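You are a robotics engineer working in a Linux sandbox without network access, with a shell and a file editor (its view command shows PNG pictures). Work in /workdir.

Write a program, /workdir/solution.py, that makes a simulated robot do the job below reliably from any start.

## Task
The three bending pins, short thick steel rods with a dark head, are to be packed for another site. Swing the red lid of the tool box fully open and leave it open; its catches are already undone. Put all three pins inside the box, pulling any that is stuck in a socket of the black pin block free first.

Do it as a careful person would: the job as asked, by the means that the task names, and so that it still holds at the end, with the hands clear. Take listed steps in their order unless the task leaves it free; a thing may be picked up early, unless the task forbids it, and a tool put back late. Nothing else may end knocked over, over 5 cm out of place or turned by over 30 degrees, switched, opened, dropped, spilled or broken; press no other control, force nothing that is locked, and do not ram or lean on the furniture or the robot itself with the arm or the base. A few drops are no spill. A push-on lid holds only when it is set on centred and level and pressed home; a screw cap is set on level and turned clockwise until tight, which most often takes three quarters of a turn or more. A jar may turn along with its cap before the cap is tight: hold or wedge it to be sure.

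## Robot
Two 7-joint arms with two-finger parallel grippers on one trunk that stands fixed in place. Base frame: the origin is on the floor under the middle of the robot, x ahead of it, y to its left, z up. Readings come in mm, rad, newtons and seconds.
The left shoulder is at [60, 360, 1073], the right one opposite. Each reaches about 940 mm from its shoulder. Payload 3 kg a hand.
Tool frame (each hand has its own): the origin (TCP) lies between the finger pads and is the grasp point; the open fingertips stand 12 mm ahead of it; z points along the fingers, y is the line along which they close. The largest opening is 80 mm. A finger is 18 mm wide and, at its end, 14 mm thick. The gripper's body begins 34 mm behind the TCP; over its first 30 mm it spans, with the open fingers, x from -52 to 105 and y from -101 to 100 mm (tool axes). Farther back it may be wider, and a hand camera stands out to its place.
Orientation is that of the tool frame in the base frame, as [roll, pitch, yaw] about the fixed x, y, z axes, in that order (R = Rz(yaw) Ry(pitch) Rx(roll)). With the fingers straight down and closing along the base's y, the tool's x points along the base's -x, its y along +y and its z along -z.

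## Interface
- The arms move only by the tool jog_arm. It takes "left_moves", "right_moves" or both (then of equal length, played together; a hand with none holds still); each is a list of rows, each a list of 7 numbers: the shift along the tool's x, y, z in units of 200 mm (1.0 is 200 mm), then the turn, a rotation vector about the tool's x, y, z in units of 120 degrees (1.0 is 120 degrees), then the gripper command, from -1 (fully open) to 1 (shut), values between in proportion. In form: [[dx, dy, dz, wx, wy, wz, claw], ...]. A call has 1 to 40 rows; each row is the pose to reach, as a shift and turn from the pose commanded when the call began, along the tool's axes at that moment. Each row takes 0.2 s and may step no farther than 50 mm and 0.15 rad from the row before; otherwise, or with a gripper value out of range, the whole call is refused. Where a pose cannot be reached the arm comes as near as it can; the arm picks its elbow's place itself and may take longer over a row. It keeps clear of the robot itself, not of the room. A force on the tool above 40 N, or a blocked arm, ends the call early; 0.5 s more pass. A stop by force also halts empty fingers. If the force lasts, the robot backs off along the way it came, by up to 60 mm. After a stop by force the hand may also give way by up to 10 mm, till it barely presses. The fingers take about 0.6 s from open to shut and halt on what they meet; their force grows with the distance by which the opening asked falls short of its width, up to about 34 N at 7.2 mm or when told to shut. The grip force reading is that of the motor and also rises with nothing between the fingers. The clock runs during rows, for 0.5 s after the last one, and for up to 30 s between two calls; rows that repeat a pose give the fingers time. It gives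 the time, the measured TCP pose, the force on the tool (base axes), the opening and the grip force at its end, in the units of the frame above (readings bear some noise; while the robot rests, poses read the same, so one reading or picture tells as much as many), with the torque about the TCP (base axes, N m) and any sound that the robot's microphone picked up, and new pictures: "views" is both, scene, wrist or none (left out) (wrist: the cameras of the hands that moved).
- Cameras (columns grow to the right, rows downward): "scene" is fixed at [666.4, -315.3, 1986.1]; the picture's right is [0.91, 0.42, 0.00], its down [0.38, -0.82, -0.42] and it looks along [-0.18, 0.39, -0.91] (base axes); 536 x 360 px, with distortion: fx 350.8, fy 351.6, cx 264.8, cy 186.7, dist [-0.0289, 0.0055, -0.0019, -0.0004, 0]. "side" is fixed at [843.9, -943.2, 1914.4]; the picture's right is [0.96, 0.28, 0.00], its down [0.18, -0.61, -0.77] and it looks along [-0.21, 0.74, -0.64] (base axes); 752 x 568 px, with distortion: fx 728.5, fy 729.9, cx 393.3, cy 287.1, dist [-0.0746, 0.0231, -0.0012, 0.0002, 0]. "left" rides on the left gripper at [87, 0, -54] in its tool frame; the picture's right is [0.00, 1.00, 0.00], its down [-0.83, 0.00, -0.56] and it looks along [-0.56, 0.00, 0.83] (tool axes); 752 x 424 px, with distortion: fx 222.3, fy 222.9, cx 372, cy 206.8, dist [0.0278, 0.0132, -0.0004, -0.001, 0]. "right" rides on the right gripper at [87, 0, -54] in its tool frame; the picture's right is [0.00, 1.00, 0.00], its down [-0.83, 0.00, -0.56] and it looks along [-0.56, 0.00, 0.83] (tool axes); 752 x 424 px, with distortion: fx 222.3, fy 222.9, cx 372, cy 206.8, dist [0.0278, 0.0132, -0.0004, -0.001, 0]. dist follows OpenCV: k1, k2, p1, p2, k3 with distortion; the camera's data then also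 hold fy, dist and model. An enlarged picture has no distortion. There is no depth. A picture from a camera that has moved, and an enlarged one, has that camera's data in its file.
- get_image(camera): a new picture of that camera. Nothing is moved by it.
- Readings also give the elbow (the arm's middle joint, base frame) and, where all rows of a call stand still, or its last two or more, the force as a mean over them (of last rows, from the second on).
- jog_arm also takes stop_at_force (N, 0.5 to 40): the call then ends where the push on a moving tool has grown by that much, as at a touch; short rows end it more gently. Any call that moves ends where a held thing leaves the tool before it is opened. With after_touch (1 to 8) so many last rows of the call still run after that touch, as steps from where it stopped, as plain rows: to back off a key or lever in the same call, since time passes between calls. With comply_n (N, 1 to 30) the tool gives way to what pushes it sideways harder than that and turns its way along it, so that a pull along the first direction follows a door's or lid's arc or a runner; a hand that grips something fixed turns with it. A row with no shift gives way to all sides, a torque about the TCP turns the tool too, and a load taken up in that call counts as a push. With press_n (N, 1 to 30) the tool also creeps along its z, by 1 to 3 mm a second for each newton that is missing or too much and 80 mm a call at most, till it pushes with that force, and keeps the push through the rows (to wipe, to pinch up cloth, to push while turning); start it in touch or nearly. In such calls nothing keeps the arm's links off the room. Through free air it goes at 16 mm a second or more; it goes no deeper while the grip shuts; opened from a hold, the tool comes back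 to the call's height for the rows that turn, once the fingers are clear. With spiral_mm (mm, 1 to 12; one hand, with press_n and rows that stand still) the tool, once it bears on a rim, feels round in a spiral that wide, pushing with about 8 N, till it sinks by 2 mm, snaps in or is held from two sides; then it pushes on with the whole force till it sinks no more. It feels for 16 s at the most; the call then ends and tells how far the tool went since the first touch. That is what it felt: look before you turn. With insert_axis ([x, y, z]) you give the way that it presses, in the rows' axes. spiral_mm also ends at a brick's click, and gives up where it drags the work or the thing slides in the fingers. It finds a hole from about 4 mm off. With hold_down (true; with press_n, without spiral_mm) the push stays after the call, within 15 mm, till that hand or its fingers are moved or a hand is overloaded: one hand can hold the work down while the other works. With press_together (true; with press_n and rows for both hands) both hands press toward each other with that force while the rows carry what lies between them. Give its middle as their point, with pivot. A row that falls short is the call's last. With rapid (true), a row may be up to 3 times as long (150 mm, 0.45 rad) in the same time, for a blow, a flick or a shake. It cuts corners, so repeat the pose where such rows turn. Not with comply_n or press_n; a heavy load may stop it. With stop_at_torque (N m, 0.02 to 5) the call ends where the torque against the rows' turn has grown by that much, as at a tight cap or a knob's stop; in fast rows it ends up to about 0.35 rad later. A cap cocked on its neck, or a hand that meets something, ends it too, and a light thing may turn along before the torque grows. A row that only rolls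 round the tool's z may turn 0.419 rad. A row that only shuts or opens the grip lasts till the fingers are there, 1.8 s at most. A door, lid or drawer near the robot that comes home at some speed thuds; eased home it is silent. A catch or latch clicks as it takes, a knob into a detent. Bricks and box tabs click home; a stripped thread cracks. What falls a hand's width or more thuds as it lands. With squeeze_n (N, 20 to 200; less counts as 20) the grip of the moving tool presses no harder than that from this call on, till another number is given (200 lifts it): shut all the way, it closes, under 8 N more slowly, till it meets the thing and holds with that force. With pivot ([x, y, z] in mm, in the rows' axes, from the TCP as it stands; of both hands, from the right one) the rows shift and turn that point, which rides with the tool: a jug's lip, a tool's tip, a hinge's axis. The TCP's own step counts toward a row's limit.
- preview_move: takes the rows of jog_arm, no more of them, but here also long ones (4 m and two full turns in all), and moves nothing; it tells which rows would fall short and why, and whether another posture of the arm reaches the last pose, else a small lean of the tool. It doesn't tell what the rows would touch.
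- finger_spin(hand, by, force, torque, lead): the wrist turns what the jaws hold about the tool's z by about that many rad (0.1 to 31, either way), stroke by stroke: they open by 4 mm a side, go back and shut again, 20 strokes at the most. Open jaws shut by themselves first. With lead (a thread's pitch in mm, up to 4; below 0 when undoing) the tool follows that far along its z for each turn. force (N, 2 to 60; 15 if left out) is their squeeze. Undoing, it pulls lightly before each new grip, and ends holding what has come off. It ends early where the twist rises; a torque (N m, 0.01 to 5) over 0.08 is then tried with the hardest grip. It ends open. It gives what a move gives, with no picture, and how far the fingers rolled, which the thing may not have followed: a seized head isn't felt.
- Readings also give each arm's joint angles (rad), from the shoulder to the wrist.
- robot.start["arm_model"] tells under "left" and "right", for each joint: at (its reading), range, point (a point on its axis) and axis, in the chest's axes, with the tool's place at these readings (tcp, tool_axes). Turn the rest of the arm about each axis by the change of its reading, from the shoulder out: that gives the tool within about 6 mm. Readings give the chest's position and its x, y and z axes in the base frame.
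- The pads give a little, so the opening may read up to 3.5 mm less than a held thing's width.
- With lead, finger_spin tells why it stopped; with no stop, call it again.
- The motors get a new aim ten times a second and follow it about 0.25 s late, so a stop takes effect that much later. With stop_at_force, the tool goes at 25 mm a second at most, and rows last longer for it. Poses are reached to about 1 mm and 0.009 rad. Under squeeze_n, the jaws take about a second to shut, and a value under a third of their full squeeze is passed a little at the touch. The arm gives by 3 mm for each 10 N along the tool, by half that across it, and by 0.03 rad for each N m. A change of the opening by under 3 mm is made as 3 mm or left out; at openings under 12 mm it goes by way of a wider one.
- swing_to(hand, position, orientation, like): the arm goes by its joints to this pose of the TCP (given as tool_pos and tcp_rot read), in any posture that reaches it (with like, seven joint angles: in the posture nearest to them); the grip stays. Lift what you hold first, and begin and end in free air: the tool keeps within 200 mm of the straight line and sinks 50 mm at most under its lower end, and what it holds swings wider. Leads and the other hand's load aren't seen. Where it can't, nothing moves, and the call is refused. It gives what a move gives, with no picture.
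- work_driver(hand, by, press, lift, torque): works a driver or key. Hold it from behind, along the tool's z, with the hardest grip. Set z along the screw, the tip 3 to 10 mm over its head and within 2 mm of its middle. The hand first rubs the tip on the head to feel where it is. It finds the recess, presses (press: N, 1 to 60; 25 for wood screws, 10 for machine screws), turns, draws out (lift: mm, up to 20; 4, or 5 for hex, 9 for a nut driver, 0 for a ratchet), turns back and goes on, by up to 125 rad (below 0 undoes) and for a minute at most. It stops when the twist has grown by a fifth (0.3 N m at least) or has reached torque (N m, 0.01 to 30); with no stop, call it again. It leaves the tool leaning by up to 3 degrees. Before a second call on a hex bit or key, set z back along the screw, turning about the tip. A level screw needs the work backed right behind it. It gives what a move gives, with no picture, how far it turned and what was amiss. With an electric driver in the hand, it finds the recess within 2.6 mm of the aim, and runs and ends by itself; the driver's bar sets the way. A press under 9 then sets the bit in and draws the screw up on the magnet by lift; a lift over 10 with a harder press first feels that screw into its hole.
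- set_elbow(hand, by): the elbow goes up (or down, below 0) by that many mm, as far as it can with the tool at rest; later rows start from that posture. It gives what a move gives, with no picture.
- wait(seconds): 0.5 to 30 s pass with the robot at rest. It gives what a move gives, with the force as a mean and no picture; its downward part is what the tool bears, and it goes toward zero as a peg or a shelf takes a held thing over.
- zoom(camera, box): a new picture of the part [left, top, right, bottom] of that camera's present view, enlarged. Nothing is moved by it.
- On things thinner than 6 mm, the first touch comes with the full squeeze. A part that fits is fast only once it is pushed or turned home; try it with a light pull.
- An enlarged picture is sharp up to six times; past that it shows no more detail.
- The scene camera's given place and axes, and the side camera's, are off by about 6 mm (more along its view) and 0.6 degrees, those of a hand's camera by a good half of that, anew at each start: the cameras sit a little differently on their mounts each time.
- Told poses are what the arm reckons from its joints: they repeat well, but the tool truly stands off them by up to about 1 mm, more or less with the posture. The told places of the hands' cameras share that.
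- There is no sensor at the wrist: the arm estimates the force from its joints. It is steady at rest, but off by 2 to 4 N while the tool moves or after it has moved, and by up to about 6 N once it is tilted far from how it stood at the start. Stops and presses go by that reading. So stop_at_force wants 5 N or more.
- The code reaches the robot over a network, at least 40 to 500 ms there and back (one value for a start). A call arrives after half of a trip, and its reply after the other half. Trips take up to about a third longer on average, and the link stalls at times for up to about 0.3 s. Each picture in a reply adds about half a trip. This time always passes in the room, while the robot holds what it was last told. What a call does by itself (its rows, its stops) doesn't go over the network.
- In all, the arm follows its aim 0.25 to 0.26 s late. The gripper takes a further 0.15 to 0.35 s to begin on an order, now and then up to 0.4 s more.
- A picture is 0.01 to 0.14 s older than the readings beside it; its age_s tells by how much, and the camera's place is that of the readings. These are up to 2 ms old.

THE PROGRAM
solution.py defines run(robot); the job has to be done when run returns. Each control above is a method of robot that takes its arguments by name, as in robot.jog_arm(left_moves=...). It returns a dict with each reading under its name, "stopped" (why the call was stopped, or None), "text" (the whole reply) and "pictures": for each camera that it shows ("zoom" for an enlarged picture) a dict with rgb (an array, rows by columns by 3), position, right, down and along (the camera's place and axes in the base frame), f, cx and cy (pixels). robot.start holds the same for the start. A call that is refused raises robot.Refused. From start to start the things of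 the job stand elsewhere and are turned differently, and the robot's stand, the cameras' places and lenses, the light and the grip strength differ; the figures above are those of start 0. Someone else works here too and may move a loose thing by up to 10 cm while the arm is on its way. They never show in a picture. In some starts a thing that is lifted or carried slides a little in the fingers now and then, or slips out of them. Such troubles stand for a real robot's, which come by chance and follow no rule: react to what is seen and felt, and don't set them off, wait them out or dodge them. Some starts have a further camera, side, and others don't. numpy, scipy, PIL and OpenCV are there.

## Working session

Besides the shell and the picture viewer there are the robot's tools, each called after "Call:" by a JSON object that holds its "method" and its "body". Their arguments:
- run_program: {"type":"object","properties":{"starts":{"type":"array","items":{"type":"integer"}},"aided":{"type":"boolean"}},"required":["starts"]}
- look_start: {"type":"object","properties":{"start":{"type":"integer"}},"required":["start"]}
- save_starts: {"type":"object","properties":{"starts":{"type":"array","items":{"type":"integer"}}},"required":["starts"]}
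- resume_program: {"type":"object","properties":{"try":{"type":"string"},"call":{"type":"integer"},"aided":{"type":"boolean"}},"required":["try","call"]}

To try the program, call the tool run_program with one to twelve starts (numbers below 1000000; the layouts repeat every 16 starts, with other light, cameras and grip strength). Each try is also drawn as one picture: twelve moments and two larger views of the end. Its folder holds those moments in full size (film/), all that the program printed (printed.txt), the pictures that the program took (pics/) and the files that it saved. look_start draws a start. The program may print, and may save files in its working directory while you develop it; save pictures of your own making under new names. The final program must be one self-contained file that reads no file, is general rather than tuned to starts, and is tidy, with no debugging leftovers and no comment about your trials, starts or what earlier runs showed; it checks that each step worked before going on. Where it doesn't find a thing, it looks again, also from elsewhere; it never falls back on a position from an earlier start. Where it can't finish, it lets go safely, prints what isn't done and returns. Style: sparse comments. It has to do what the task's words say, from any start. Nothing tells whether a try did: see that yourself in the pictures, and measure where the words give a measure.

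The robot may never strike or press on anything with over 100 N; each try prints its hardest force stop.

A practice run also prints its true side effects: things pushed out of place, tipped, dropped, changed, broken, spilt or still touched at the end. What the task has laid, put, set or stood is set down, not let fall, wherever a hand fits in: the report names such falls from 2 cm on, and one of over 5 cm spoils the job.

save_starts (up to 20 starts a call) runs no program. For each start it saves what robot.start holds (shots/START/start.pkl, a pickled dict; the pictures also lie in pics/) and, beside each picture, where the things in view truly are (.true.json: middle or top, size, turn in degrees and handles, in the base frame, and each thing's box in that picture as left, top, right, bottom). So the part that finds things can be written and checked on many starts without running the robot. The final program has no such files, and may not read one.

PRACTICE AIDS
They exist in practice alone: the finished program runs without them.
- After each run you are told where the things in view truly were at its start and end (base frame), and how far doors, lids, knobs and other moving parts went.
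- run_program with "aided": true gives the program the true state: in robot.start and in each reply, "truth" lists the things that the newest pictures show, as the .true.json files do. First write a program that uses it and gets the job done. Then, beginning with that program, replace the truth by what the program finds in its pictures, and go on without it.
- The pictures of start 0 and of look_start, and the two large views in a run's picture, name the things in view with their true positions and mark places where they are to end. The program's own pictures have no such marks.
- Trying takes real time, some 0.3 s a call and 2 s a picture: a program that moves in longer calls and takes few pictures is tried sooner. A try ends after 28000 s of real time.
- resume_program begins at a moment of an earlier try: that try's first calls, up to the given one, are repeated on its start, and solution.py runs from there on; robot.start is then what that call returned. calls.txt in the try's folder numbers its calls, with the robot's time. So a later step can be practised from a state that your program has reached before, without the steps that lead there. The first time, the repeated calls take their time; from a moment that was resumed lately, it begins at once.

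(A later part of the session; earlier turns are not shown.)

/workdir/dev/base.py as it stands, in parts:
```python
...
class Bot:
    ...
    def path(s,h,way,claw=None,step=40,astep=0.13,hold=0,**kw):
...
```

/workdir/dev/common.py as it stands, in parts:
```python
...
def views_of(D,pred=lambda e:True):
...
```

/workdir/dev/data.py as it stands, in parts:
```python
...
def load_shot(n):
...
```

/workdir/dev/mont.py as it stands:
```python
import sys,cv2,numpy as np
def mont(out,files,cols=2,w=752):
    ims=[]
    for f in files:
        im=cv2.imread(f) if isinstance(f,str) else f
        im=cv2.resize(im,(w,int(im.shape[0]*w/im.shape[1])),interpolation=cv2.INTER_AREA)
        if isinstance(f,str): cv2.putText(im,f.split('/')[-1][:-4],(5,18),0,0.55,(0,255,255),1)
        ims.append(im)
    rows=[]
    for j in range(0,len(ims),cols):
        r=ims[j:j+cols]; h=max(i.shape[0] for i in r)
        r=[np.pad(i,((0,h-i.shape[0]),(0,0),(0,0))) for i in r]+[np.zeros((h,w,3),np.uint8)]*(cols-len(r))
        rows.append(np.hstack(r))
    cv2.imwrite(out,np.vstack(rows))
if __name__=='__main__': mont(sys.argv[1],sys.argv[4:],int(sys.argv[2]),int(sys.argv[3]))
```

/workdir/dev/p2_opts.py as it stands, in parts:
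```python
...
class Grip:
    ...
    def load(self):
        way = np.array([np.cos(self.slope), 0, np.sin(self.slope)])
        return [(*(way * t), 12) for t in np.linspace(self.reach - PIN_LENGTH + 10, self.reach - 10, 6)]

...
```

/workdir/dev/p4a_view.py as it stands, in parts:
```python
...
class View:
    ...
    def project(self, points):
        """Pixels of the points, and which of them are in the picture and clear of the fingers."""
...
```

```bash
cd /workdir; python3 dev/showlog.py 009_start215 0 75 | cut -c1-230
```

```text
0 0.0 star r  cpu0.0 p[ 394 -114 1402] F[0 0 0] op80.0 n0
1 3.6 swin r attempt/next_step/take_stock/find_box/look_at_box/look/park/travel cpu2.1 p[ 381 -318 1404] F[2 0 0] op80.0 dq0.01
2 5.0 swin r attempt/next_step/take_stock/find_box/look_at_box/look/park/travel cpu0.0 p[ 280 -470 1380] F[2 2 0] op80.0 dq0.01
3 7.6 swin l attempt/next_step/take_stock/find_box/look_at_box/look/travel cpu0.2 p[ 585  179 1279] F[-1  0  1] op80.0 dq0.06
4  get_ l attempt/next_step/take_stock/find_box/look_at_box/look cpu0.0 [[748, -230, 965], [748, -130, 965], [570, -317, 910]]
5 9.8 swin l attempt/next_step/find_pins/look_over_bench/look/park/travel cpu0.2 p[ 462  380 1357] F[1 1 0] op80.0 dq0.01
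6 12.0 swin l attempt/next_step/find_pins/look_over_bench/look/park/travel cpu0.0 p[ 281  470 1380] F[0 0 0] op80.0 dq0.01
7 13.9 swin r attempt/next_step/find_pins/look_over_bench/look/travel cpu0.1 p[ 539 -330 1242] F[ 0 -1  0] op80.0 dq0.01
8  get_ r attempt/next_step/find_pins/look_over_bench/look cpu0.0 [[748, -230, 965], [748, -130, 965], [570, -317, 910]]
9 16.7 swin r attempt/next_step/find_pins/look_over_bench/look/travel cpu0.2 p[ 519  -61 1242] F[ 0  0 -1] op80.0 dq0.08
10  get_ r attempt/next_step/find_pins/look_over_bench/look cpu0.0 [[748, -230, 965], [748, -130, 965], [570, -317, 910]]
11 23.4 swin r attempt/next_step/open_lid/park/travel cpu4.0 p[ 464 -337 1336] F[0 1 0] op80.0 dq0.00
12 25.1 swin r attempt/next_step/open_lid/park/travel cpu0.0 p[ 280 -469 1380] F[ 0  0 -1] op80.0 dq0.01
13 28.7 swin l attempt/next_step/open_lid/travel cpu0.6 p[ 504  348 1294] F[ 0  2 -1] op80.0 dq0.03
14 31.0 swin l attempt/next_step/open_lid/travel cpu0.0 p[ 575   52 1112] F[-1  2  1] op80.0 dq0.05
15  get_ l attempt/next_step/open_lid/reach_for_tab cpu0.0 [[748, -230, 965], [748, -130, 965], [570, -317, 910]]
16 33.1 jog_ l attempt/next_step/open_lid/reach_for_tab cpu0.1 p[ 576   69 1086] F[0 0 3] op80.0 n4
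17  get_ l attempt/next_step/open_lid/reach_for_tab cpu0.0 [[748, -230, 965], [748, -130, 965], [570, -317, 910]]
18 36.5 jog_ l attempt/next_step/open_lid/reach_for_tab cpu0.1 p[ 578  100 1034] F[0 1 1] op80.0 n7
19 38.8 jog_ l attempt/next_step/open_lid/set_fingers cpu0.0 p[ 578  100 1034] F[1 1 0] op70.0 n5
20 42.7 jog_ l attempt/next_step/open_lid cpu0.0 p[ 580  117 1114] F[ 2 -2 -2] op70.0 n7
21 46.7 jog_ l attempt/next_step/open_lid cpu0.0 p[ 584  162 1182] F[ 1 -1 -2] op70.0 n7
22 50.6 jog_ l attempt/next_step/open_lid cpu0.0 p[ 590  228 1230] F[ 2  0 -1] op69.8 n7
23 54.6 jog_ l attempt/next_step/open_lid cpu0.0 p[ 598  305 1251] F[4 0 1] op70.0 n7
24 58.5 jog_ l attempt/next_step/open_lid cpu0.0 p[ 606  386 1250] F[ 6 -2 12] op70.1 n7
25 61.0 jog_ l attempt/next_step/open_lid/set_fingers cpu0.0 p[ 606  386 1250] F[0 0 0] op80.0 n5
26 62.2 jog_ l attempt/next_step/open_lid cpu0.0 p[ 605  386 1283] F[ 1  0 -1] op80.0 n2
27 65.0 swin l attempt/next_step/take_stock/find_box/look_at_box/look/travel cpu0.4 p[ 606  320 1289] F[0 3 1] op80.0 dq0.00
28 67.5 swin l attempt/next_step/take_stock/find_box/look_at_box/look/travel cpu0.0 p[ 600  253 1296] F[1 2 0] op80.0 dq0.00
29 69.9 swin l attempt/next_step/take_stock/find_box/look_at_box/look/travel cpu0.0 p[ 586  189 1301] F[0 3 1] op80.0 dq0.01
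30  get_ l attempt/next_step/take_stock/find_box/look_at_box/look cpu0.0 [[748, -230, 965], [748, -130, 965], [570, -317, 910]]
31 75.5 swin l attempt/next_step/open_lid/travel cpu3.0 p[ 592  235 1314] F[0 1 1] op80.0 dq0.04
32 77.9 swin l attempt/next_step/open_lid/travel cpu0.0 p[ 594  282 1328] F[1 0 1] op80.0 dq0.08
33 80.3 swin l attempt/next_step/open_lid/travel cpu0.0 p[ 591  328 1342] F[1 1 0] op80.0 dq0.13
34  get_ l attempt/next_step/open_lid/reach_for_tab cpu0.0 [[748, -230, 965], [748, -130, 965], [570, -317, 910]]
35 82.5 jog_ l attempt/next_step/open_lid/reach_for_tab cpu0.1 p[ 590  336 1312] F[0 2 0] op80.0 n4
36  get_ l attempt/next_step/open_lid/reach_for_tab cpu0.0 [[748, -230, 965], [748, -130, 965], [570, -317, 910]]
37 85.8 jog_ l attempt/next_step/open_lid/reach_for_tab cpu0.1 p[ 589  340 1252] F[1 1 1] op80.0 n7
38 88.1 jog_ l attempt/next_step/open_lid/set_fingers cpu0.0 p[ 590  340 1252] F[1 0 1] op69.8 n5
39 90.2 jog_ l attempt/next_step/open_lid cpu0.0 p[ 592  350 1253] F[ 3 -3  4] op69.8 n7
40 92.2 jog_ l attempt/next_step/open_lid cpu0.0 p[ 593  362 1253] F[ 5 -4  6] op69.8 n7
41 94.3 jog_ l attempt/next_step/open_lid cpu0.0 p[ 594  374 1252] F[ 5 -3  9] op70.0 n7
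42 96.3 jog_ l attempt/next_step/open_lid cpu0.0 p[ 595  385 1251] F[ 6 -2 11] op70.0 n7
43 98.4 jog_ l attempt/next_step/open_lid cpu0.0 p[ 597  397 1249] F[ 7 -2 14] op70.1 n7
44 101.3 jog_ l attempt/next_step/open_lid/set_fingers cpu0.0 p[ 597  397 1250] F[ 0 -1  2] op80.0 n5
45 102.3 jog_ l attempt/next_step/open_lid cpu0.0 p[ 596  397 1283] F[0 1 0] op80.0 n2
46 105.2 swin l attempt/next_step/take_stock/find_box/look_at_box/look/travel cpu0.4 p[ 597  330 1289] F[1 1 0] op80.0 dq0.00
47 107.6 swin l attempt/next_step/take_stock/find_box/look_at_box/look/travel cpu0.0 p[ 590  264 1296] F[-1  2  1] op80.0 dq0.01
48 110.0 swin l attempt/next_step/take_stock/find_box/look_at_box/look/travel cpu0.0 p[ 576  200 1302] F[1 2 0] op80.0 dq0.02
49  get_ l attempt/next_step/take_stock/find_box/look_at_box/look cpu0.0 [[748, -230, 965], [748, -130, 965], [570, -317, 910]]
50 115.8 swin l attempt/next_step/open_lid/travel cpu3.2 p[ 581  245 1315] F[-1  0 -1] op80.0 dq0.04
51 118.2 swin l attempt/next_step/open_lid/travel cpu0.0 p[ 583  290 1329] F[0 0 1] op80.0 dq0.08
52 120.5 swin l attempt/next_step/open_lid/travel cpu0.0 p[ 580  336 1342] F[-1  0 -1] op80.0 dq0.12
53  get_ l attempt/next_step/open_lid/reach_for_tab cpu0.0 [[748, -230, 965], [748, -130, 965], [570, -317, 910]]
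54 122.7 jog_ l attempt/next_step/open_lid/reach_for_tab cpu0.1 p[ 580  343 1312] F[0 1 1] op80.0 n4
55  get_ l attempt/next_step/open_lid/reach_for_tab cpu0.0 [[748, -230, 965], [748, -130, 965], [570, -317, 910]]
56 126.1 jog_ l attempt/next_step/open_lid/reach_for_tab cpu0.1 p[ 580  346 1252] F[0 3 2] op80.0 n7
57 128.4 jog_ l attempt/next_step/open_lid/set_fingers cpu0.0 p[ 580  346 1252] F[3 2 2] op69.8 n5
58 130.4 jog_ l attempt/next_step/open_lid cpu0.0 p[ 582  357 1254] F[ 3 -2  4] op69.8 n7
59 132.5 jog_ l attempt/next_step/open_lid cpu0.0 p[ 582  368 1254] F[ 4 -3  6] op69.8 n7
60 134.6 jog_ l attempt/next_step/open_lid cpu0.0 p[ 584  380 1253] F[ 4 -4  8] op70.0 n7
61 136.7 jog_ l attempt/next_step/open_lid cpu0.0 p[ 585  391 1252] F[ 6 -3 11] op70.1 n7
62 138.7 jog_ l attempt/next_step/open_lid cpu0.0 p[ 586  403 1250] F[ 8 -2 12] op70.2 n7
63 141.2 jog_ l attempt/next_step/open_lid/set_fingers cpu0.0 p[ 586  403 1250] F[ 0  0 -1] op80.0 n5
64 142.3 jog_ l attempt/next_step/open_lid cpu0.0 p[ 585  403 1283] F[0 1 0] op80.0 n2
65 145.1 swin l attempt/next_step/take_stock/find_box/look_at_box/look/travel cpu0.3 p[ 587  336 1289] F[2 3 1] op80.0 dq0.06
66 147.5 swin l attempt/next_step/take_stock/find_box/look_at_box/look/travel cpu0.0 p[ 582  271 1295] F[0 2 0] op80.0 dq0.12
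67 149.9 swin l attempt/next_step/take_stock/find_box/look_at_box/look/travel cpu0.0 p[ 567  206 1302] F[1 2 0] op80.0 dq0.16
68  get_ l attempt/next_step/take_stock/find_box/look_at_box/look cpu0.0 [[748, -230, 965], [748, -130, 965], [570, -317, 910]]
69 155.7 swin l attempt/next_step/open_lid/travel cpu3.2 p[ 572  251 1316] F[-2  1  0] op80.0 dq0.02
70 158.1 swin l attempt/next_step/open_lid/travel cpu0.0 p[ 574  297 1329] F[ 0 -1  2] op80.0 dq0.05
71 160.4 swin l attempt/next_step/open_lid/travel cpu0.0 p[ 571  342 1341] F[0 0 1] op80.0 dq0.08
72  get_ l attempt/next_step/open_lid/reach_for_tab cpu0.0 [[748, -230, 965], [748, -130, 965], [570, -317, 910]]
73 162.7 jog_ l attempt/next_step/open_lid/reach_for_tab cpu0.1 p[ 570  350 1313] F[1 1 1] op80.0 n4
74  get_ l attempt/next_step/open_lid/reach_for_tab cpu0.0 [[748, -230, 965], [748, -130, 965], [570, -317, 910]]
75 166.0 jog_ l attempt/next_step/open_lid/reach_for_tab cpu0.1 p[ 570  353 1252] F[1 0 2] op80.0 n7
```

View /workdir/runs/009_start215/film.png

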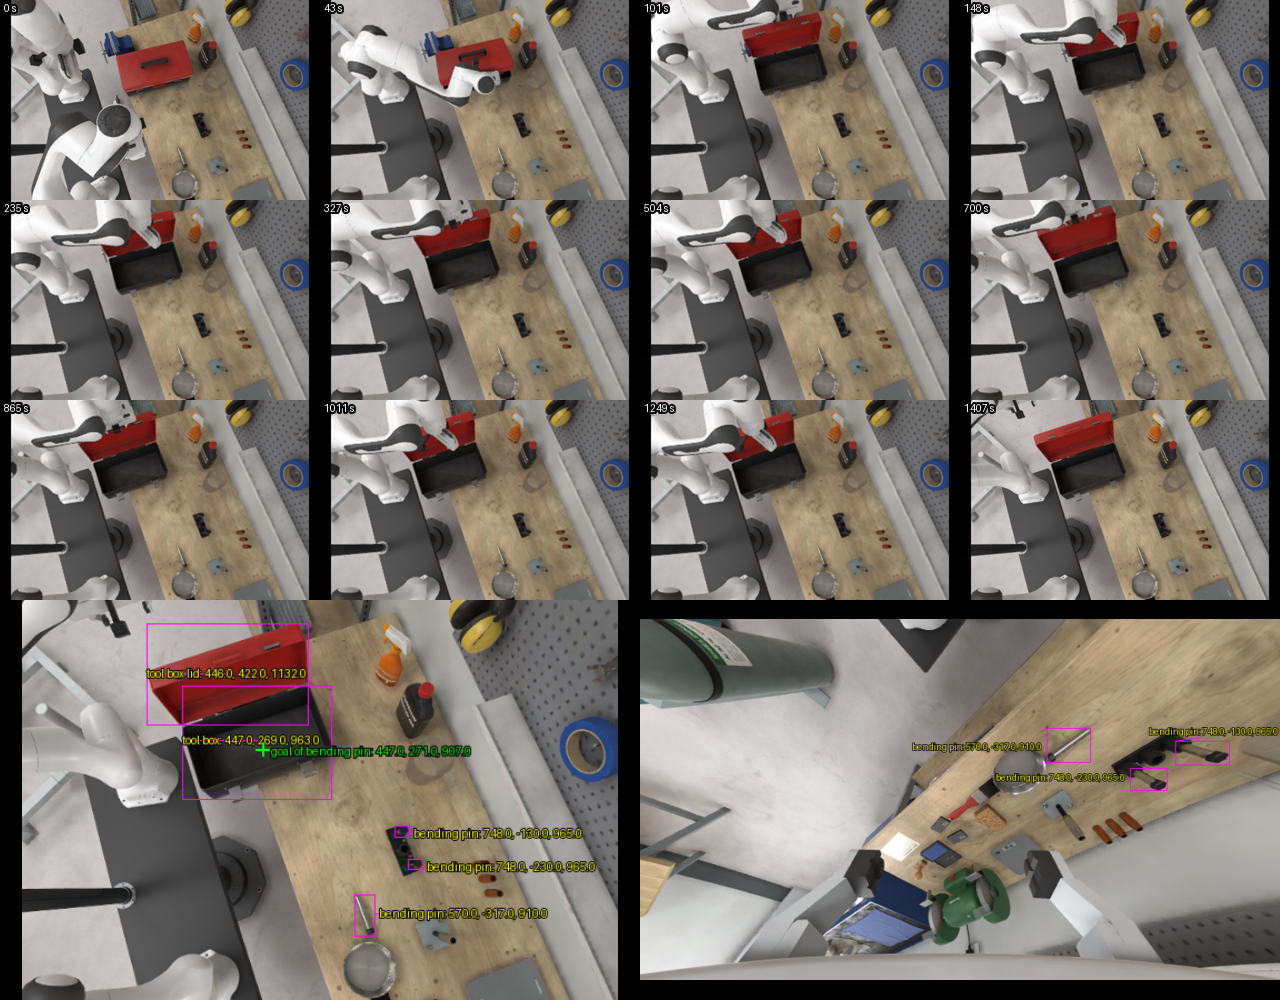

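```bash
cd /workdir; python3 - <<'E'
import pickle,numpy as np
for r in ('215','208','209','210','211','212','213','214'):
  L=pickle.load(open(f'runs/009_start{r}/log.pkl','rb'))['log']
  print(r)
  n=0
  for i,(name,st,kw,rep,cpu) in enumerate(L):
    if name=='get_image' and ('look_at_box' in st or r=='215') and n<(12 if r=='215' else 2):
        n+=1
        print('  ',i,st.split('/')[-3:],[(o['name'][-3:],o.get('now'),o['centre'],o.get('yaw')) for o in rep.get('truth',[]) if o['name'] in('tool box','tool box lid')])
    if 'open_lid' in st and name=='jog_arm' and r!='215' and 'set_f' not in st and 'reach' not in st: print('     F',rep['left_ft_force'],rep['right_ft_force'])
E
```

```text
215
   4 ['look_at_box', 'look', 'view'] [('lid', -0.0, [592.0, 217.0, 1067.0], None), ('box', None, [592.0, 218.0, 963.0], -6.0)]
   8 ['look_over_bench', 'look', 'view'] [('lid', -0.0, [592.0, 217.0, 1067.0], None), ('box', None, [592.0, 218.0, 963.0], -6.0)]
   10 ['look_over_bench', 'look', 'view'] [('lid', -0.0, [592.0, 217.0, 1067.0], None), ('box', None, [592.0, 218.0, 963.0], -6.0)]
   15 ['open_lid', 'reach_for_tab', 'view'] [('lid', -0.0, [592.0, 217.0, 1067.0], None), ('box', None, [592.0, 218.0, 963.0], -6.0)]
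   17 ['open_lid', 'reach_for_tab', 'view'] [('lid', -0.0, [592.0, 217.0, 1067.0], None), ('box', None, [592.0, 218.0, 963.0], -6.0)]
   30 ['look_at_box', 'look', 'view'] [('lid', 90.9, [595.0, 378.0, 1132.0], None), ('box', None, [580.0, 226.0, 963.0], -5.0)]
   34 ['open_lid', 'reach_for_tab', 'view'] [('lid', 90.9, [595.0, 378.0, 1132.0], None), ('box', None, [580.0, 226.0, 963.0], -5.0)]
   36 ['open_lid', 'reach_for_tab', 'view'] [('lid', 90.9, [595.0, 378.0, 1132.0], None), ('box', None, [580.0, 226.0, 963.0], -5.0)]
   49 ['look_at_box', 'look', 'view'] [('lid', 90.9, [585.0, 385.0, 1132.0], None), ('box', None, [571.0, 233.0, 963.0], -5.0)]
   53 ['open_lid', 'reach_for_tab', 'view'] [('lid', 90.9, [585.0, 385.0, 1132.0], None), ('box', None, [571.0, 233.0, 963.0], -5.0)]
   55 ['open_lid', 'reach_for_tab', 'view'] [('lid', 90.9, [585.0, 385.0, 1132.0], None), ('box', None, [571.0, 233.0, 963.0], -5.0)]
   68 ['look_at_box', 'look', 'view'] [('lid', 90.9, [574.0, 392.0, 1132.0], None), ('box', None, [562.0, 240.0, 963.0], -5.0)]
208
   4 ['look_at_box', 'look', 'view'] [('lid', -0.0, [643.0, 109.0, 1067.0], None), ('box', None, [643.0, 110.0, 963.0], 0.0)]
     F [-0.3, -0.8, 0.1] [-0.4, -2.8, -3.9]
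     F [-0.5, -0.9, 0.3] [1.9, -2.7, -2.5]
     F [-0.2, -1.1, 0.0] [1.9, -2.3, 1.5]
     F [0.1, -1.9, 0.1] [0.2, -3.3, 4.1]
     F [-0.2, -1.7, 0.4] [-0.2, -1.7, 5.7]
     F [-0.1, -1.6, -0.1] [-3.0, 0.7, 0.6]
   31 ['look_at_box', 'look', 'view'] [('lid', 105.0, [638.0, 289.0, 1118.0], None), ('box', None, [640.0, 111.0, 963.0], 1.0)]
209
   5 ['look_at_box', 'look', 'view'] [('lid', -0.0, [472.0, 111.0, 1067.0], None), ('box', None, [473.0, 111.0, 963.0], -91.0)]
     F [0.2, 1.2, 0.9] [0.5, -1.8, 0.8]
   23 ['look_at_box', 'look', 'view'] [('lid', -0.0, [472.0, 111.0, 1067.0], None), ('box', None, [473.0, 111.0, 963.0], -91.0)]
     F [-1.0, 0.0, 0.2] [-1.8, -2.7, -3.7]
     F [-0.9, 0.0, 0.5] [-1.4, -3.7, -0.4]
     F [-0.3, -0.2, 0.2] [-1.3, -2.7, -3.4]
     F [-0.2, -0.2, 0.3] [-1.4, -5.4, -1.6]
     F [0.2, 0.4, 0.5] [-3.5, -5.0, 2.4]
     F [0.2, -0.2, 0.6] [-0.1, -3.3, -0.4]
210
   4 ['look_at_box', 'look', 'view'] [('lid', -0.0, [511.0, 193.0, 1067.0], None), ('box', None, [513.0, 193.0, 963.0], -110.0)]
     F [1.5, 1.7, -0.2] [-2.5, -0.2, -4.5]
     F [1.2, 2.0, -0.4] [-3.9, -2.6, -1.5]
     F [1.2, 1.9, 0.1] [-3.5, -2.4, -1.7]
     F [1.6, 1.6, 0.3] [-1.6, -3.1, 0.3]
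     F [2.3, 1.1, 1.1] [-0.8, -2.1, 2.0]
     F [2.7, 1.1, 1.4] [-1.3, -0.4, -1.1]
   30 ['look_at_box', 'look', 'view'] [('lid', 105.0, [680.0, 133.0, 1118.0], None), ('box', None, [513.0, 194.0, 963.0], -110.0)]
211
   5 ['look_at_box', 'look', 'view'] [('lid', -0.0, [559.0, 191.0, 1067.0], None), ('box', None, [559.0, 190.0, 963.0], 171.0)]
     F [1.1, 2.5, -2.4] [0.7, 0.8, -0.5]
     F [1.2, 2.8, 0.0] [0.7, 0.6, -0.5]
     F [3.3, 1.5, 2.2] [0.4, 0.8, -0.2]
     F [2.5, 0.0, 3.3] [0.4, 0.9, -0.2]
     F [-0.7, -0.8, 4.2] [0.2, 1.2, -0.3]
     F [-1.5, -1.4, 0.3] [0.6, 1.1, -1.1]
   32 ['look_at_box', 'look', 'view'] [('lid', 105.0, [529.0, 14.0, 1118.0], None), ('box', None, [557.0, 189.0, 963.0], 171.0)]
212
   6 ['look_at_box', 'look', 'view'] [('lid', -0.0, [522.0, 226.0, 1067.0], None), ('box', None, [521.0, 226.0, 963.0], 66.0)]
     F [1.6, -2.2, -4.4] [-2.3, -1.1, -0.1]
     F [-1.3, -1.6, -4.0] [-2.1, 0.0, 1.4]
     F [-1.5, -4.5, -3.4] [-1.4, -1.4, 1.3]
     F [0.3, -2.9, -4.8] [-2.6, 0.0, 3.0]
     F [0.1, -2.1, -1.8] [-1.0, -0.4, 1.6]
     F [0.3, 0.0, 0.1] [-0.5, -0.7, 1.3]
   33 ['look_at_box', 'look', 'view'] [('lid', 105.0, [360.0, 302.0, 1118.0], None), ('box', None, [522.0, 228.0, 963.0], 65.0)]
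213
   3 ['look_at_box', 'look', 'view'] [('lid', -0.0, [560.0, 232.0, 1067.0], None), ('box', None, [559.0, 234.0, 963.0], 15.0)]
     F [0.0, -0.3, -4.7] [-0.3, -0.6, -1.2]
     F [0.0, 0.9, -1.8] [-0.3, -0.7, -0.3]
     F [-2.2, 1.0, -0.9] [0.3, 0.4, 0.0]
     F [1.2, 2.3, -0.3] [-1.0, -1.1, 1.4]
     F [0.3, 1.0, 3.3] [-0.3, -0.3, 0.5]
     F [1.5, 3.1, -1.8] [-0.4, -0.2, 0.5]
   30 ['look_at_box', 'look', 'view'] [('lid', 105.0, [514.0, 405.0, 1118.0], None), ('box', None, [559.0, 234.0, 963.0], 15.0)]
214
   5 ['look_at_box', 'look', 'view'] [('lid', -0.0, [560.0, 180.0, 1067.0], None), ('box', None, [560.0, 179.0, 963.0], 157.0)]
     F [3.6, 3.2, -1.0] [0.2, -0.8, -1.6]
     F [2.6, 3.5, 0.3] [-0.7, -0.8, -1.7]
     F [1.9, 1.6, -0.7] [0.0, 0.0, -1.5]
     F [4.7, -0.8, -3.3] [0.0, 0.0, -1.6]
     F [2.2, 2.4, -0.2] [1.1, -0.5, -2.9]
     F [0.5, 1.3, -0.5] [1.2, -0.7, -2.8]
   32 ['look_at_box', 'look', 'view'] [('lid', 105.0, [490.0, 15.0, 1118.0], None), ('box', None, [559.0, 179.0, 963.0], 157.0)]
```

```bash
cd /workdir; ls runs/009_start215/pics | head -20; python3 dev/mont.py view/m_a.png 2 760 $(ls runs/009_start215/pics/*left.png | sed -n '2p;5p;6p;7p')
```

```text
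000_left.json
000_left.png
000_right.json
000_right.png
000_scene.json
000_scene.png
000_side.json
000_side.png
005_left.json
005_left.png
010_right.json
010_right.png
012_right.json
012_right.png
019_left.json
019_left.png
021_left.json
021_left.png
039_left.json
039_left.png
```

View /workdir/view/m_a.png

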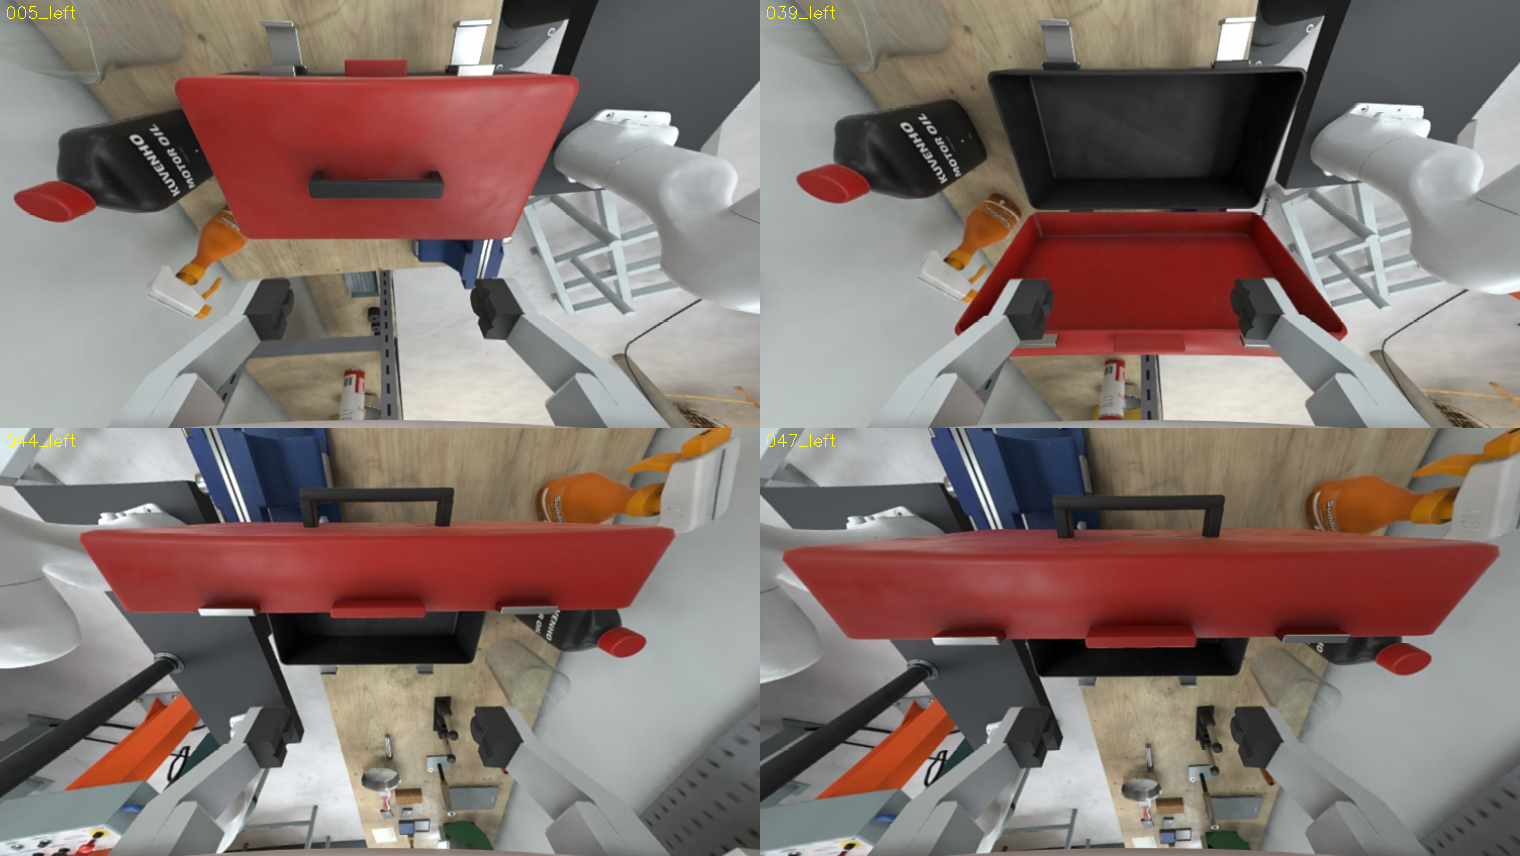

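```bash
cd /workdir; ls runs/009_start215/ runs/009_start215/film; python3 - <<'E'
import pickle,numpy as np
L=pickle.load(open(f'runs/009_start215/log.pkl','rb'))['log']
for o in L[0][3]['truth']: print(o)
for i in (22,23,24,25,26): print(i,L[i][3]['text'][:900]); print()
E
```

```text
runs/009_start215/:
calls.txt
film
film.png
log.pkl
pics
printed.txt
solution.py

runs/009_start215/film:
00_0s.png
01_43s.png
02_101s.png
03_148s.png
04_235s.png
05_327s.png
06_504s.png
07_700s.png
08_865s.png
09_1011s.png
10_1249s.png
11_1407s.png
{'name': 'tool box lid', 'centre': [592.0, 217.0, 1067.0], 'handles': [[581.0, 107.0, 1030.0]], 'moves': 'turns', 'axis': [-1.0, 0.1, 0.0], 'pivot': [602.0, 325.0, 1024.0], 'now': -0.0, 'shut_open': [0.0, 105.0]}
{'name': 'bending pin', 'centre': [748.0, -230.0, 965.0], 'size': [26.0, 23.0, 115.0], 'yaw': 0.0, 'tilt': 0, 'foot_top_z': [908.0, 1023.0]}
{'name': 'tool box', 'centre': [592.0, 218.0, 963.0], 'size': [400.0, 223.0, 127.0], 'yaw': -6.0, 'tilt': 0, 'foot_top_z': [900.0, 1027.0]}
{'name': 'bending pin', 'centre': [748.0, -130.0, 965.0], 'size': [26.0, 23.0, 115.0], 'yaw': 0.0, 'tilt': 0, 'foot_top_z': [908.0, 1023.0]}
{'name': 'bending pin', 'centre': [570.0, -317.0, 910.0], 'size': [26.0, 23.0, 115.0], 'yaw': 0.0, 'tilt': 89, 'foot_top_z': [898.0, 923.0]}
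22 clock: 50.6
left_tool_pos: [590.4, 227.5, 1230.3]
left_tcp_rot: [-3.14, -0.206, 1.468]
left_ft_force: [1.6, -0.5, -1.4]
left_wrist_torque: [0.01, 0.07, -0.45]
left_opening: 69.8
left_grasp_force: 19.1
left_joint angles: [0.344, -0.017, -0.024, 1.681, -0.202, 1.527, -1.34]
left_elbow: [133.0, 335.9, 1389.9]
right_tool_pos: [281.0, -469.4, 1379.9]
right_tcp_rot: [-3.14, -0.002, 2.361]
right_ft_force: [1.1, -0.1, -0.3]
right_wrist_torque: [0.19, -0.06, 0.14]
right_opening: 80.0
right_grasp_force: 0.0
right_joint angles: [-0.527, -0.768, 0.03, 1.925, 0.023, 1.986, 0.283]
right_elbow: [-77.0, -277.0, 1357.9]
left joints allow a turn about the tool's z of: [2.269, -3.316]
chest position: [-0.0, -0.3, 1073.1]
chest axes: [[1.0, 0.0, -0.0001], [0.0, 1.0, 0.0], [0.0001, 0.0, 1.0]]

23 clock: 54.6
left_tool_pos: [598.1, 305.2, 1251.4]
left_tcp_rot: [-3.14, -0.101, 1.47]
left_ft_force: [4.1, 0.4, 1.2]
left_wrist_torque: [-0.16, 0.45, -0.21]
left_opening: 70.0
left_grasp_force: 19.2
left_joint angles: [0.258, -0.052, -0.115, 1.669, -0.108, 1.531, -1.524]
left_elbow: [125.9, 352.0, 1393.1]
right_tool_pos: [281.1, -469.5, 1379.9]
right_tcp_rot: [-3.14, -0.002, 2.361]
right_ft_force: [0.8, 2.0, 0.0]
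right_wrist_torque: [-0.05, -0.07, 0.15]
right_opening: 80.0
right_grasp_force: 0.1
right_joint angles: [-0.527, -0.768, 0.03, 1.925, 0.023, 1.986, 0.283]
right_elbow: [-77.0, -277.0, 1357.9]
left joints allow a turn about the tool's z of: [2.094, -3.491]
chest position: [0.1, -0.4, 1073.1]
chest axes: [[1.0, 0.0, -0.0001], [0.0, 1.0, 0.0001], [0.0001, -0.0001, 1.0]]

24 clock: 58.5
left_tool_pos: [605.8, 385.7, 1249.9]
left_tcp_rot: [3.14, 0.0, 1.478]
left_ft_force: [5.7, -1.9, 12.3]
left_wrist_torque: [0.01, 0.06, 0.24]
left_opening: 70.1
left_grasp_force: 19.6
left_joint angles: [0.169, -0.038, -0.213, 1.653, -0.007, 1.524, -1.705]
left_elbow: [130.9, 366.0, 1392.0]
right_tool_pos: [280.9, -469.8, 1379.8]
right_tcp_rot: [-3.14, -0.002, 2.361]
right_ft_force: [-0.3, -0.1, 0.4]
right_wrist_torque: [0.21, -0.04, 0.16]
right_opening: 80.0
right_grasp_force: 0.1
right_joint angles: [-0.527, -0.768, 0.03, 1.925, 0.023, 1.986, 0.283]
right_elbow: [-77.0, -277.0, 1357.9]
left joints allow a turn about the tool's z of: [1.92, -3.665]
chest position: [-0.0, -0.5, 1073.1]
chest axes: [[1.0, 0.0, 0.0], [0.0, 1.0, 0.0002], [0.0, -0.0002, 1.0]]

25 clock: 61.0
left_tool_pos: [605.8, 385.5, 1249.9]
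left_tcp_rot: [3.141, 0.0, 1.478]
left_ft_force: [-0.5, -0.4, 0.3]
left_mean force: [-0.48, -0.55, 0.55]
left_wrist_torque: [0.04, -0.05, 0.01]
left_opening: 80.0
left_grasp_force: 0.1
left_joint angles: [0.169, -0.037, -0.211, 1.653, -0.007, 1.525, -1.703]
left_elbow: [131.0, 365.1, 1392.0]
right_tool_pos: [280.9, -469.4, 1379.9]
right_tcp_rot: [-3.14, -0.002, 2.361]
right_ft_force: [0.1, -0.6, -0.1]
right_mean force: [0.06, -0.65, -0.07]
right_wrist_torque: [0.25, -0.01, 0.17]
right_opening: 80.0
right_grasp_force: 0.0
right_joint angles: [-0.527, -0.768, 0.03, 1.925, 0.023, 1.986, 0.283]
right_elbow: [-77.0, -277.0, 1357.9]
left joints allow a turn about the tool's z of: [1.92, -3.665]
chest position: [-0.0, -0.3, 1073.1]
chest axes: [[1.0, 0.0, 0.0], [0.0, 1.0, 0.0], [0.0, 0.0, 1.0]]

26 clock: 62.2
left_tool_pos: [604.7, 385.8, 1283.4]
left_tcp_rot: [3.141, 0.0, 1.478]
left_ft_force: [0.9, 0.1, -0.6]
left_wrist_torque: [-0.01, 0.14, 0.1]
left_opening: 80.0
left_grasp_force: 0.1
left_joint angles: [0.166, -0.016, -0.211, 1.541, -0.003, 1.616, -1.709]
left_elbow: [137.1, 365.0, 1390.0]
right_tool_pos: [281.0, -469.4, 1379.9]
right_tcp_rot: [-3.14, -0.002, 2.361]
right_ft_force: [0.5, -0.7, -0.2]
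right_wrist_torque: [0.28, 0.02, 0.16]
right_opening: 80.0
right_grasp_force: 0.0
right_joint angles: [-0.527, -0.768, 0.03, 1.925, 0.021, 1.986, 0.283]
right_elbow: [-77.0, -277.0, 1357.9]
left joints allow a turn about the tool's z of: [1.92, -3.665]
chest position: [-0.0, -0.3, 1073.1]
chest axes: [[1.0, 0.0, 0.0], [0.0, 1.0, 0.0], [0.0, 0.0, 1.0]]
```

```bash
cd /workdir; python3 - <<'E'
import pickle,numpy as np,json,glob
seen=set()
for f in glob.glob('shots/*/pics/*.true.json'):
    for o in json.load(open(f))['things']:
        if 'vice' in o['name'] and o['name'] not in seen: seen.add(o['name']); print(f,o)
for n in list(range(16)):
    out=[]
    for s in (n,)+tuple(k for k in range(100,140) if k%16==n):
        T=sum([json.load(open(f))['things'] for f in glob.glob(f'shots/{s}/pics/*.true.json')],[])
        b=[o for o in T if o['name']=='tool box'][0]; p=[o['centre'] for o in T if o['name']=='bending pin' and o['centre'][2]<940][0]
        out.append((b['centre'][0]-p[0]-178,b['centre'][1]-p[1]-137,b['yaw']))
    print(n,out)
E
python3 - <<'E'
import cv2
a=cv2.imread('/workdir/runs/009_start215/film/00_0s.png'); print(a.shape)
import glob
fs=['/workdir/shots/7/pics/000_left.png','/workdir/shots/9/pics/000_left.png','/workdir/shots/1/pics/000_left.png','/workdir/shots/2/pics/000_left.png']
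import sys; sys.path.insert(0,'/workdir/dev')
from mont import mont
mont('/workdir/view/m_a.png',[cv2.imread(f) for f in fs],2,760)
E
```

```text
0 [(-155.0, 190.0, 0.0), (-155.0, 190.0, 0.0), (-155.0, 190.0, 0.0)]
1 [(-225.0, 241.0, -91.0), (-225.0, 241.0, -91.0), (-225.0, 241.0, -91.0)]
2 [(-185.0, 323.0, -110.0), (-185.0, 323.0, -110.0), (-185.0, 323.0, -110.0)]
3 [(-189.0, 320.0, 171.0), (-189.0, 320.0, 171.0), (-189.0, 320.0, 171.0)]
4 [(-177.0, 306.0, 66.0), (-177.0, 306.0, 66.0), (-177.0, 306.0, 66.0), (-177.0, 306.0, 66.0)]
5 [(-189.0, 414.0, 15.0), (-189.0, 414.0, 15.0), (-189.0, 414.0, 15.0), (-189.0, 414.0, 15.0)]
6 [(-188.0, 359.0, 157.0), (-188.0, 359.0, 157.0), (-188.0, 359.0, 157.0), (-188.0, 359.0, 157.0)]
7 [(-156.0, 398.0, -6.0), (-156.0, 398.0, -6.0), (-156.0, 398.0, -6.0), (-156.0, 398.0, -6.0)]
8 [(-156.0, 342.0, -169.0), (-156.0, 342.0, -169.0), (-156.0, 342.0, -169.0), (-156.0, 342.0, -169.0)]
9 [(-141.0, 290.0, -88.0), (-141.0, 290.0, -88.0), (-141.0, 290.0, -88.0), (-141.0, 290.0, -88.0)]
10 [(-171.0, 366.0, -156.0), (-171.0, 366.0, -156.0), (-171.0, 366.0, -156.0), (-171.0, 366.0, -156.0)]
11 [(-239.0, 287.0, -88.0), (-239.0, 287.0, -88.0), (-239.0, 287.0, -88.0), (-239.0, 287.0, -88.0)]
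12 [(-119.0, 436.0, -100.0), (-119.0, 436.0, -100.0), (-119.0, 436.0, -100.0)]
13 [(-177.0, 275.0, -177.0), (-177.0, 275.0, -177.0), (-177.0, 275.0, -177.0)]
14 [(-176.0, 446.0, -177.0), (-176.0, 446.0, -177.0), (-176.0, 446.0, -177.0)]
15 [(-228.0, 275.0, -95.0), (-228.0, 275.0, -95.0), (-228.0, 275.0, -95.0)]
(400, 640, 3)
```

View /workdir/view/m_a.png

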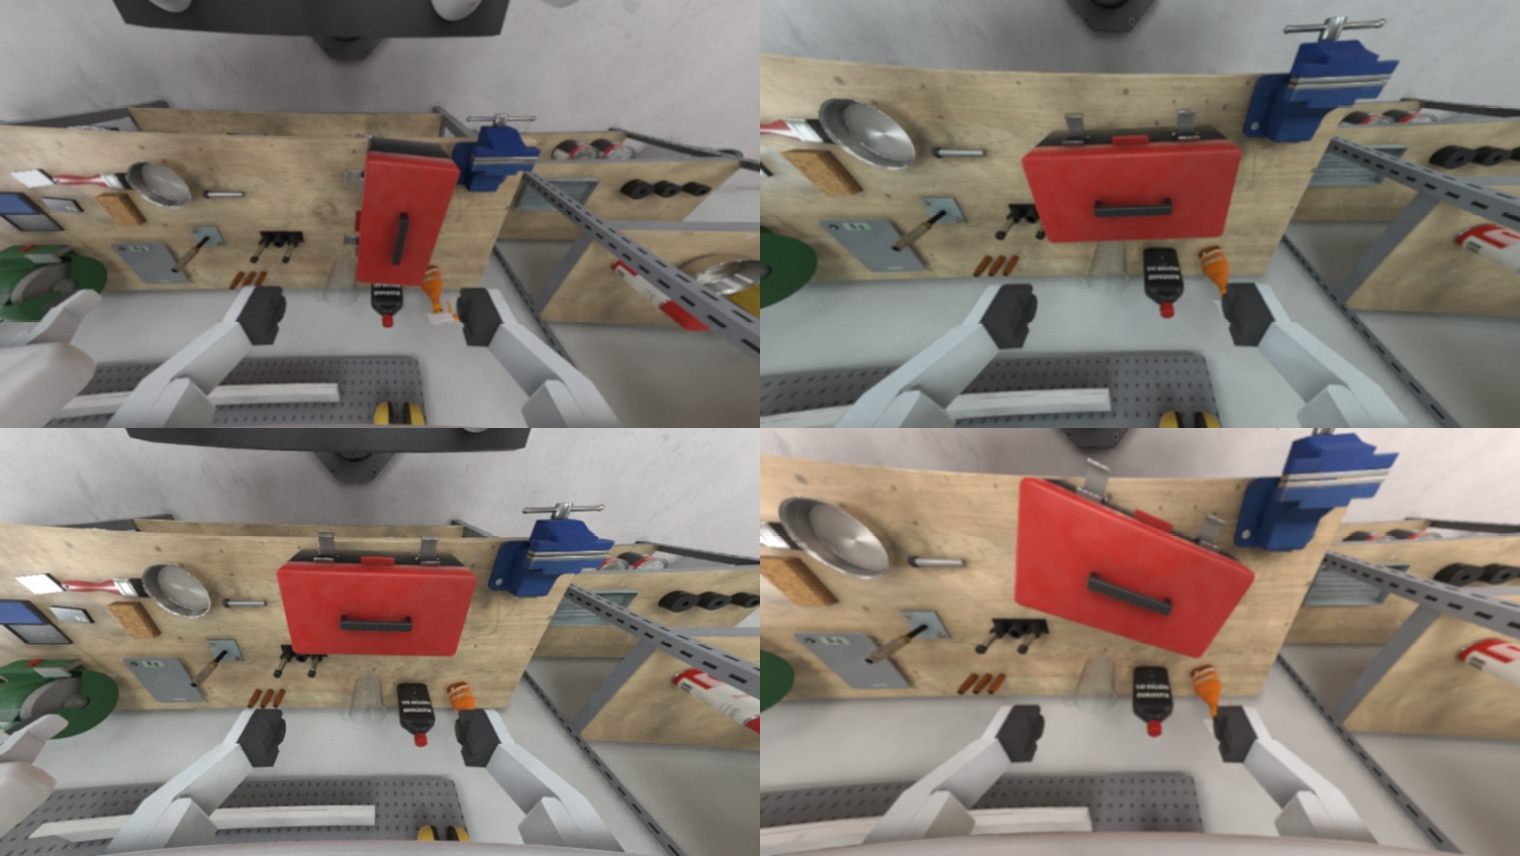

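```bash
cd /workdir/dev; cat > t_v.py <<'E'
exec(open('/workdir/dev/common.py').read())
ims=[]
for n in (9,2,7,1):
    D=views_of(load_shot(n)); e=[e for e in D if e['cam']=='left'][0]; v=e['view']
    p=[o['centre'] for o in e['pins'] if o['centre'][2]<940][0]; k=np.array([p[0]+178,p[1]+137,900])
    im=cv2.resize(e['pic']['rgb'][:,:,::-1],None,fx=5,fy=5,interpolation=cv2.INTER_CUBIC)
    def line(a,b,c):
        uv,_=v.project(np.array([k+a,k+b],float)); uv=((uv+.5)*5-.5).astype(int); cv2.line(im,tuple(uv[0]),tuple(uv[1]),c,1)
    for x in(-350,-300): line([x,640-62.5,123],[x,640+62.5,123],(0,255,0))
    for y in(-62.5,62.5): line([-350,640+y,123],[-300,640+y,123],(0,255,0))
    u=((v.project((k+[-320,640,80])[None])[0][0]+.5)*5).astype(int); im=np.pad(im,((400,400),(400,400),(0,0)))
    ims.append(im[u[1]:u[1]+800,u[0]:u[0]+800].copy())
mont('/workdir/view/m_c.png',ims,4,400)
E
python3 t_v.py
```

```text
(no output)
```

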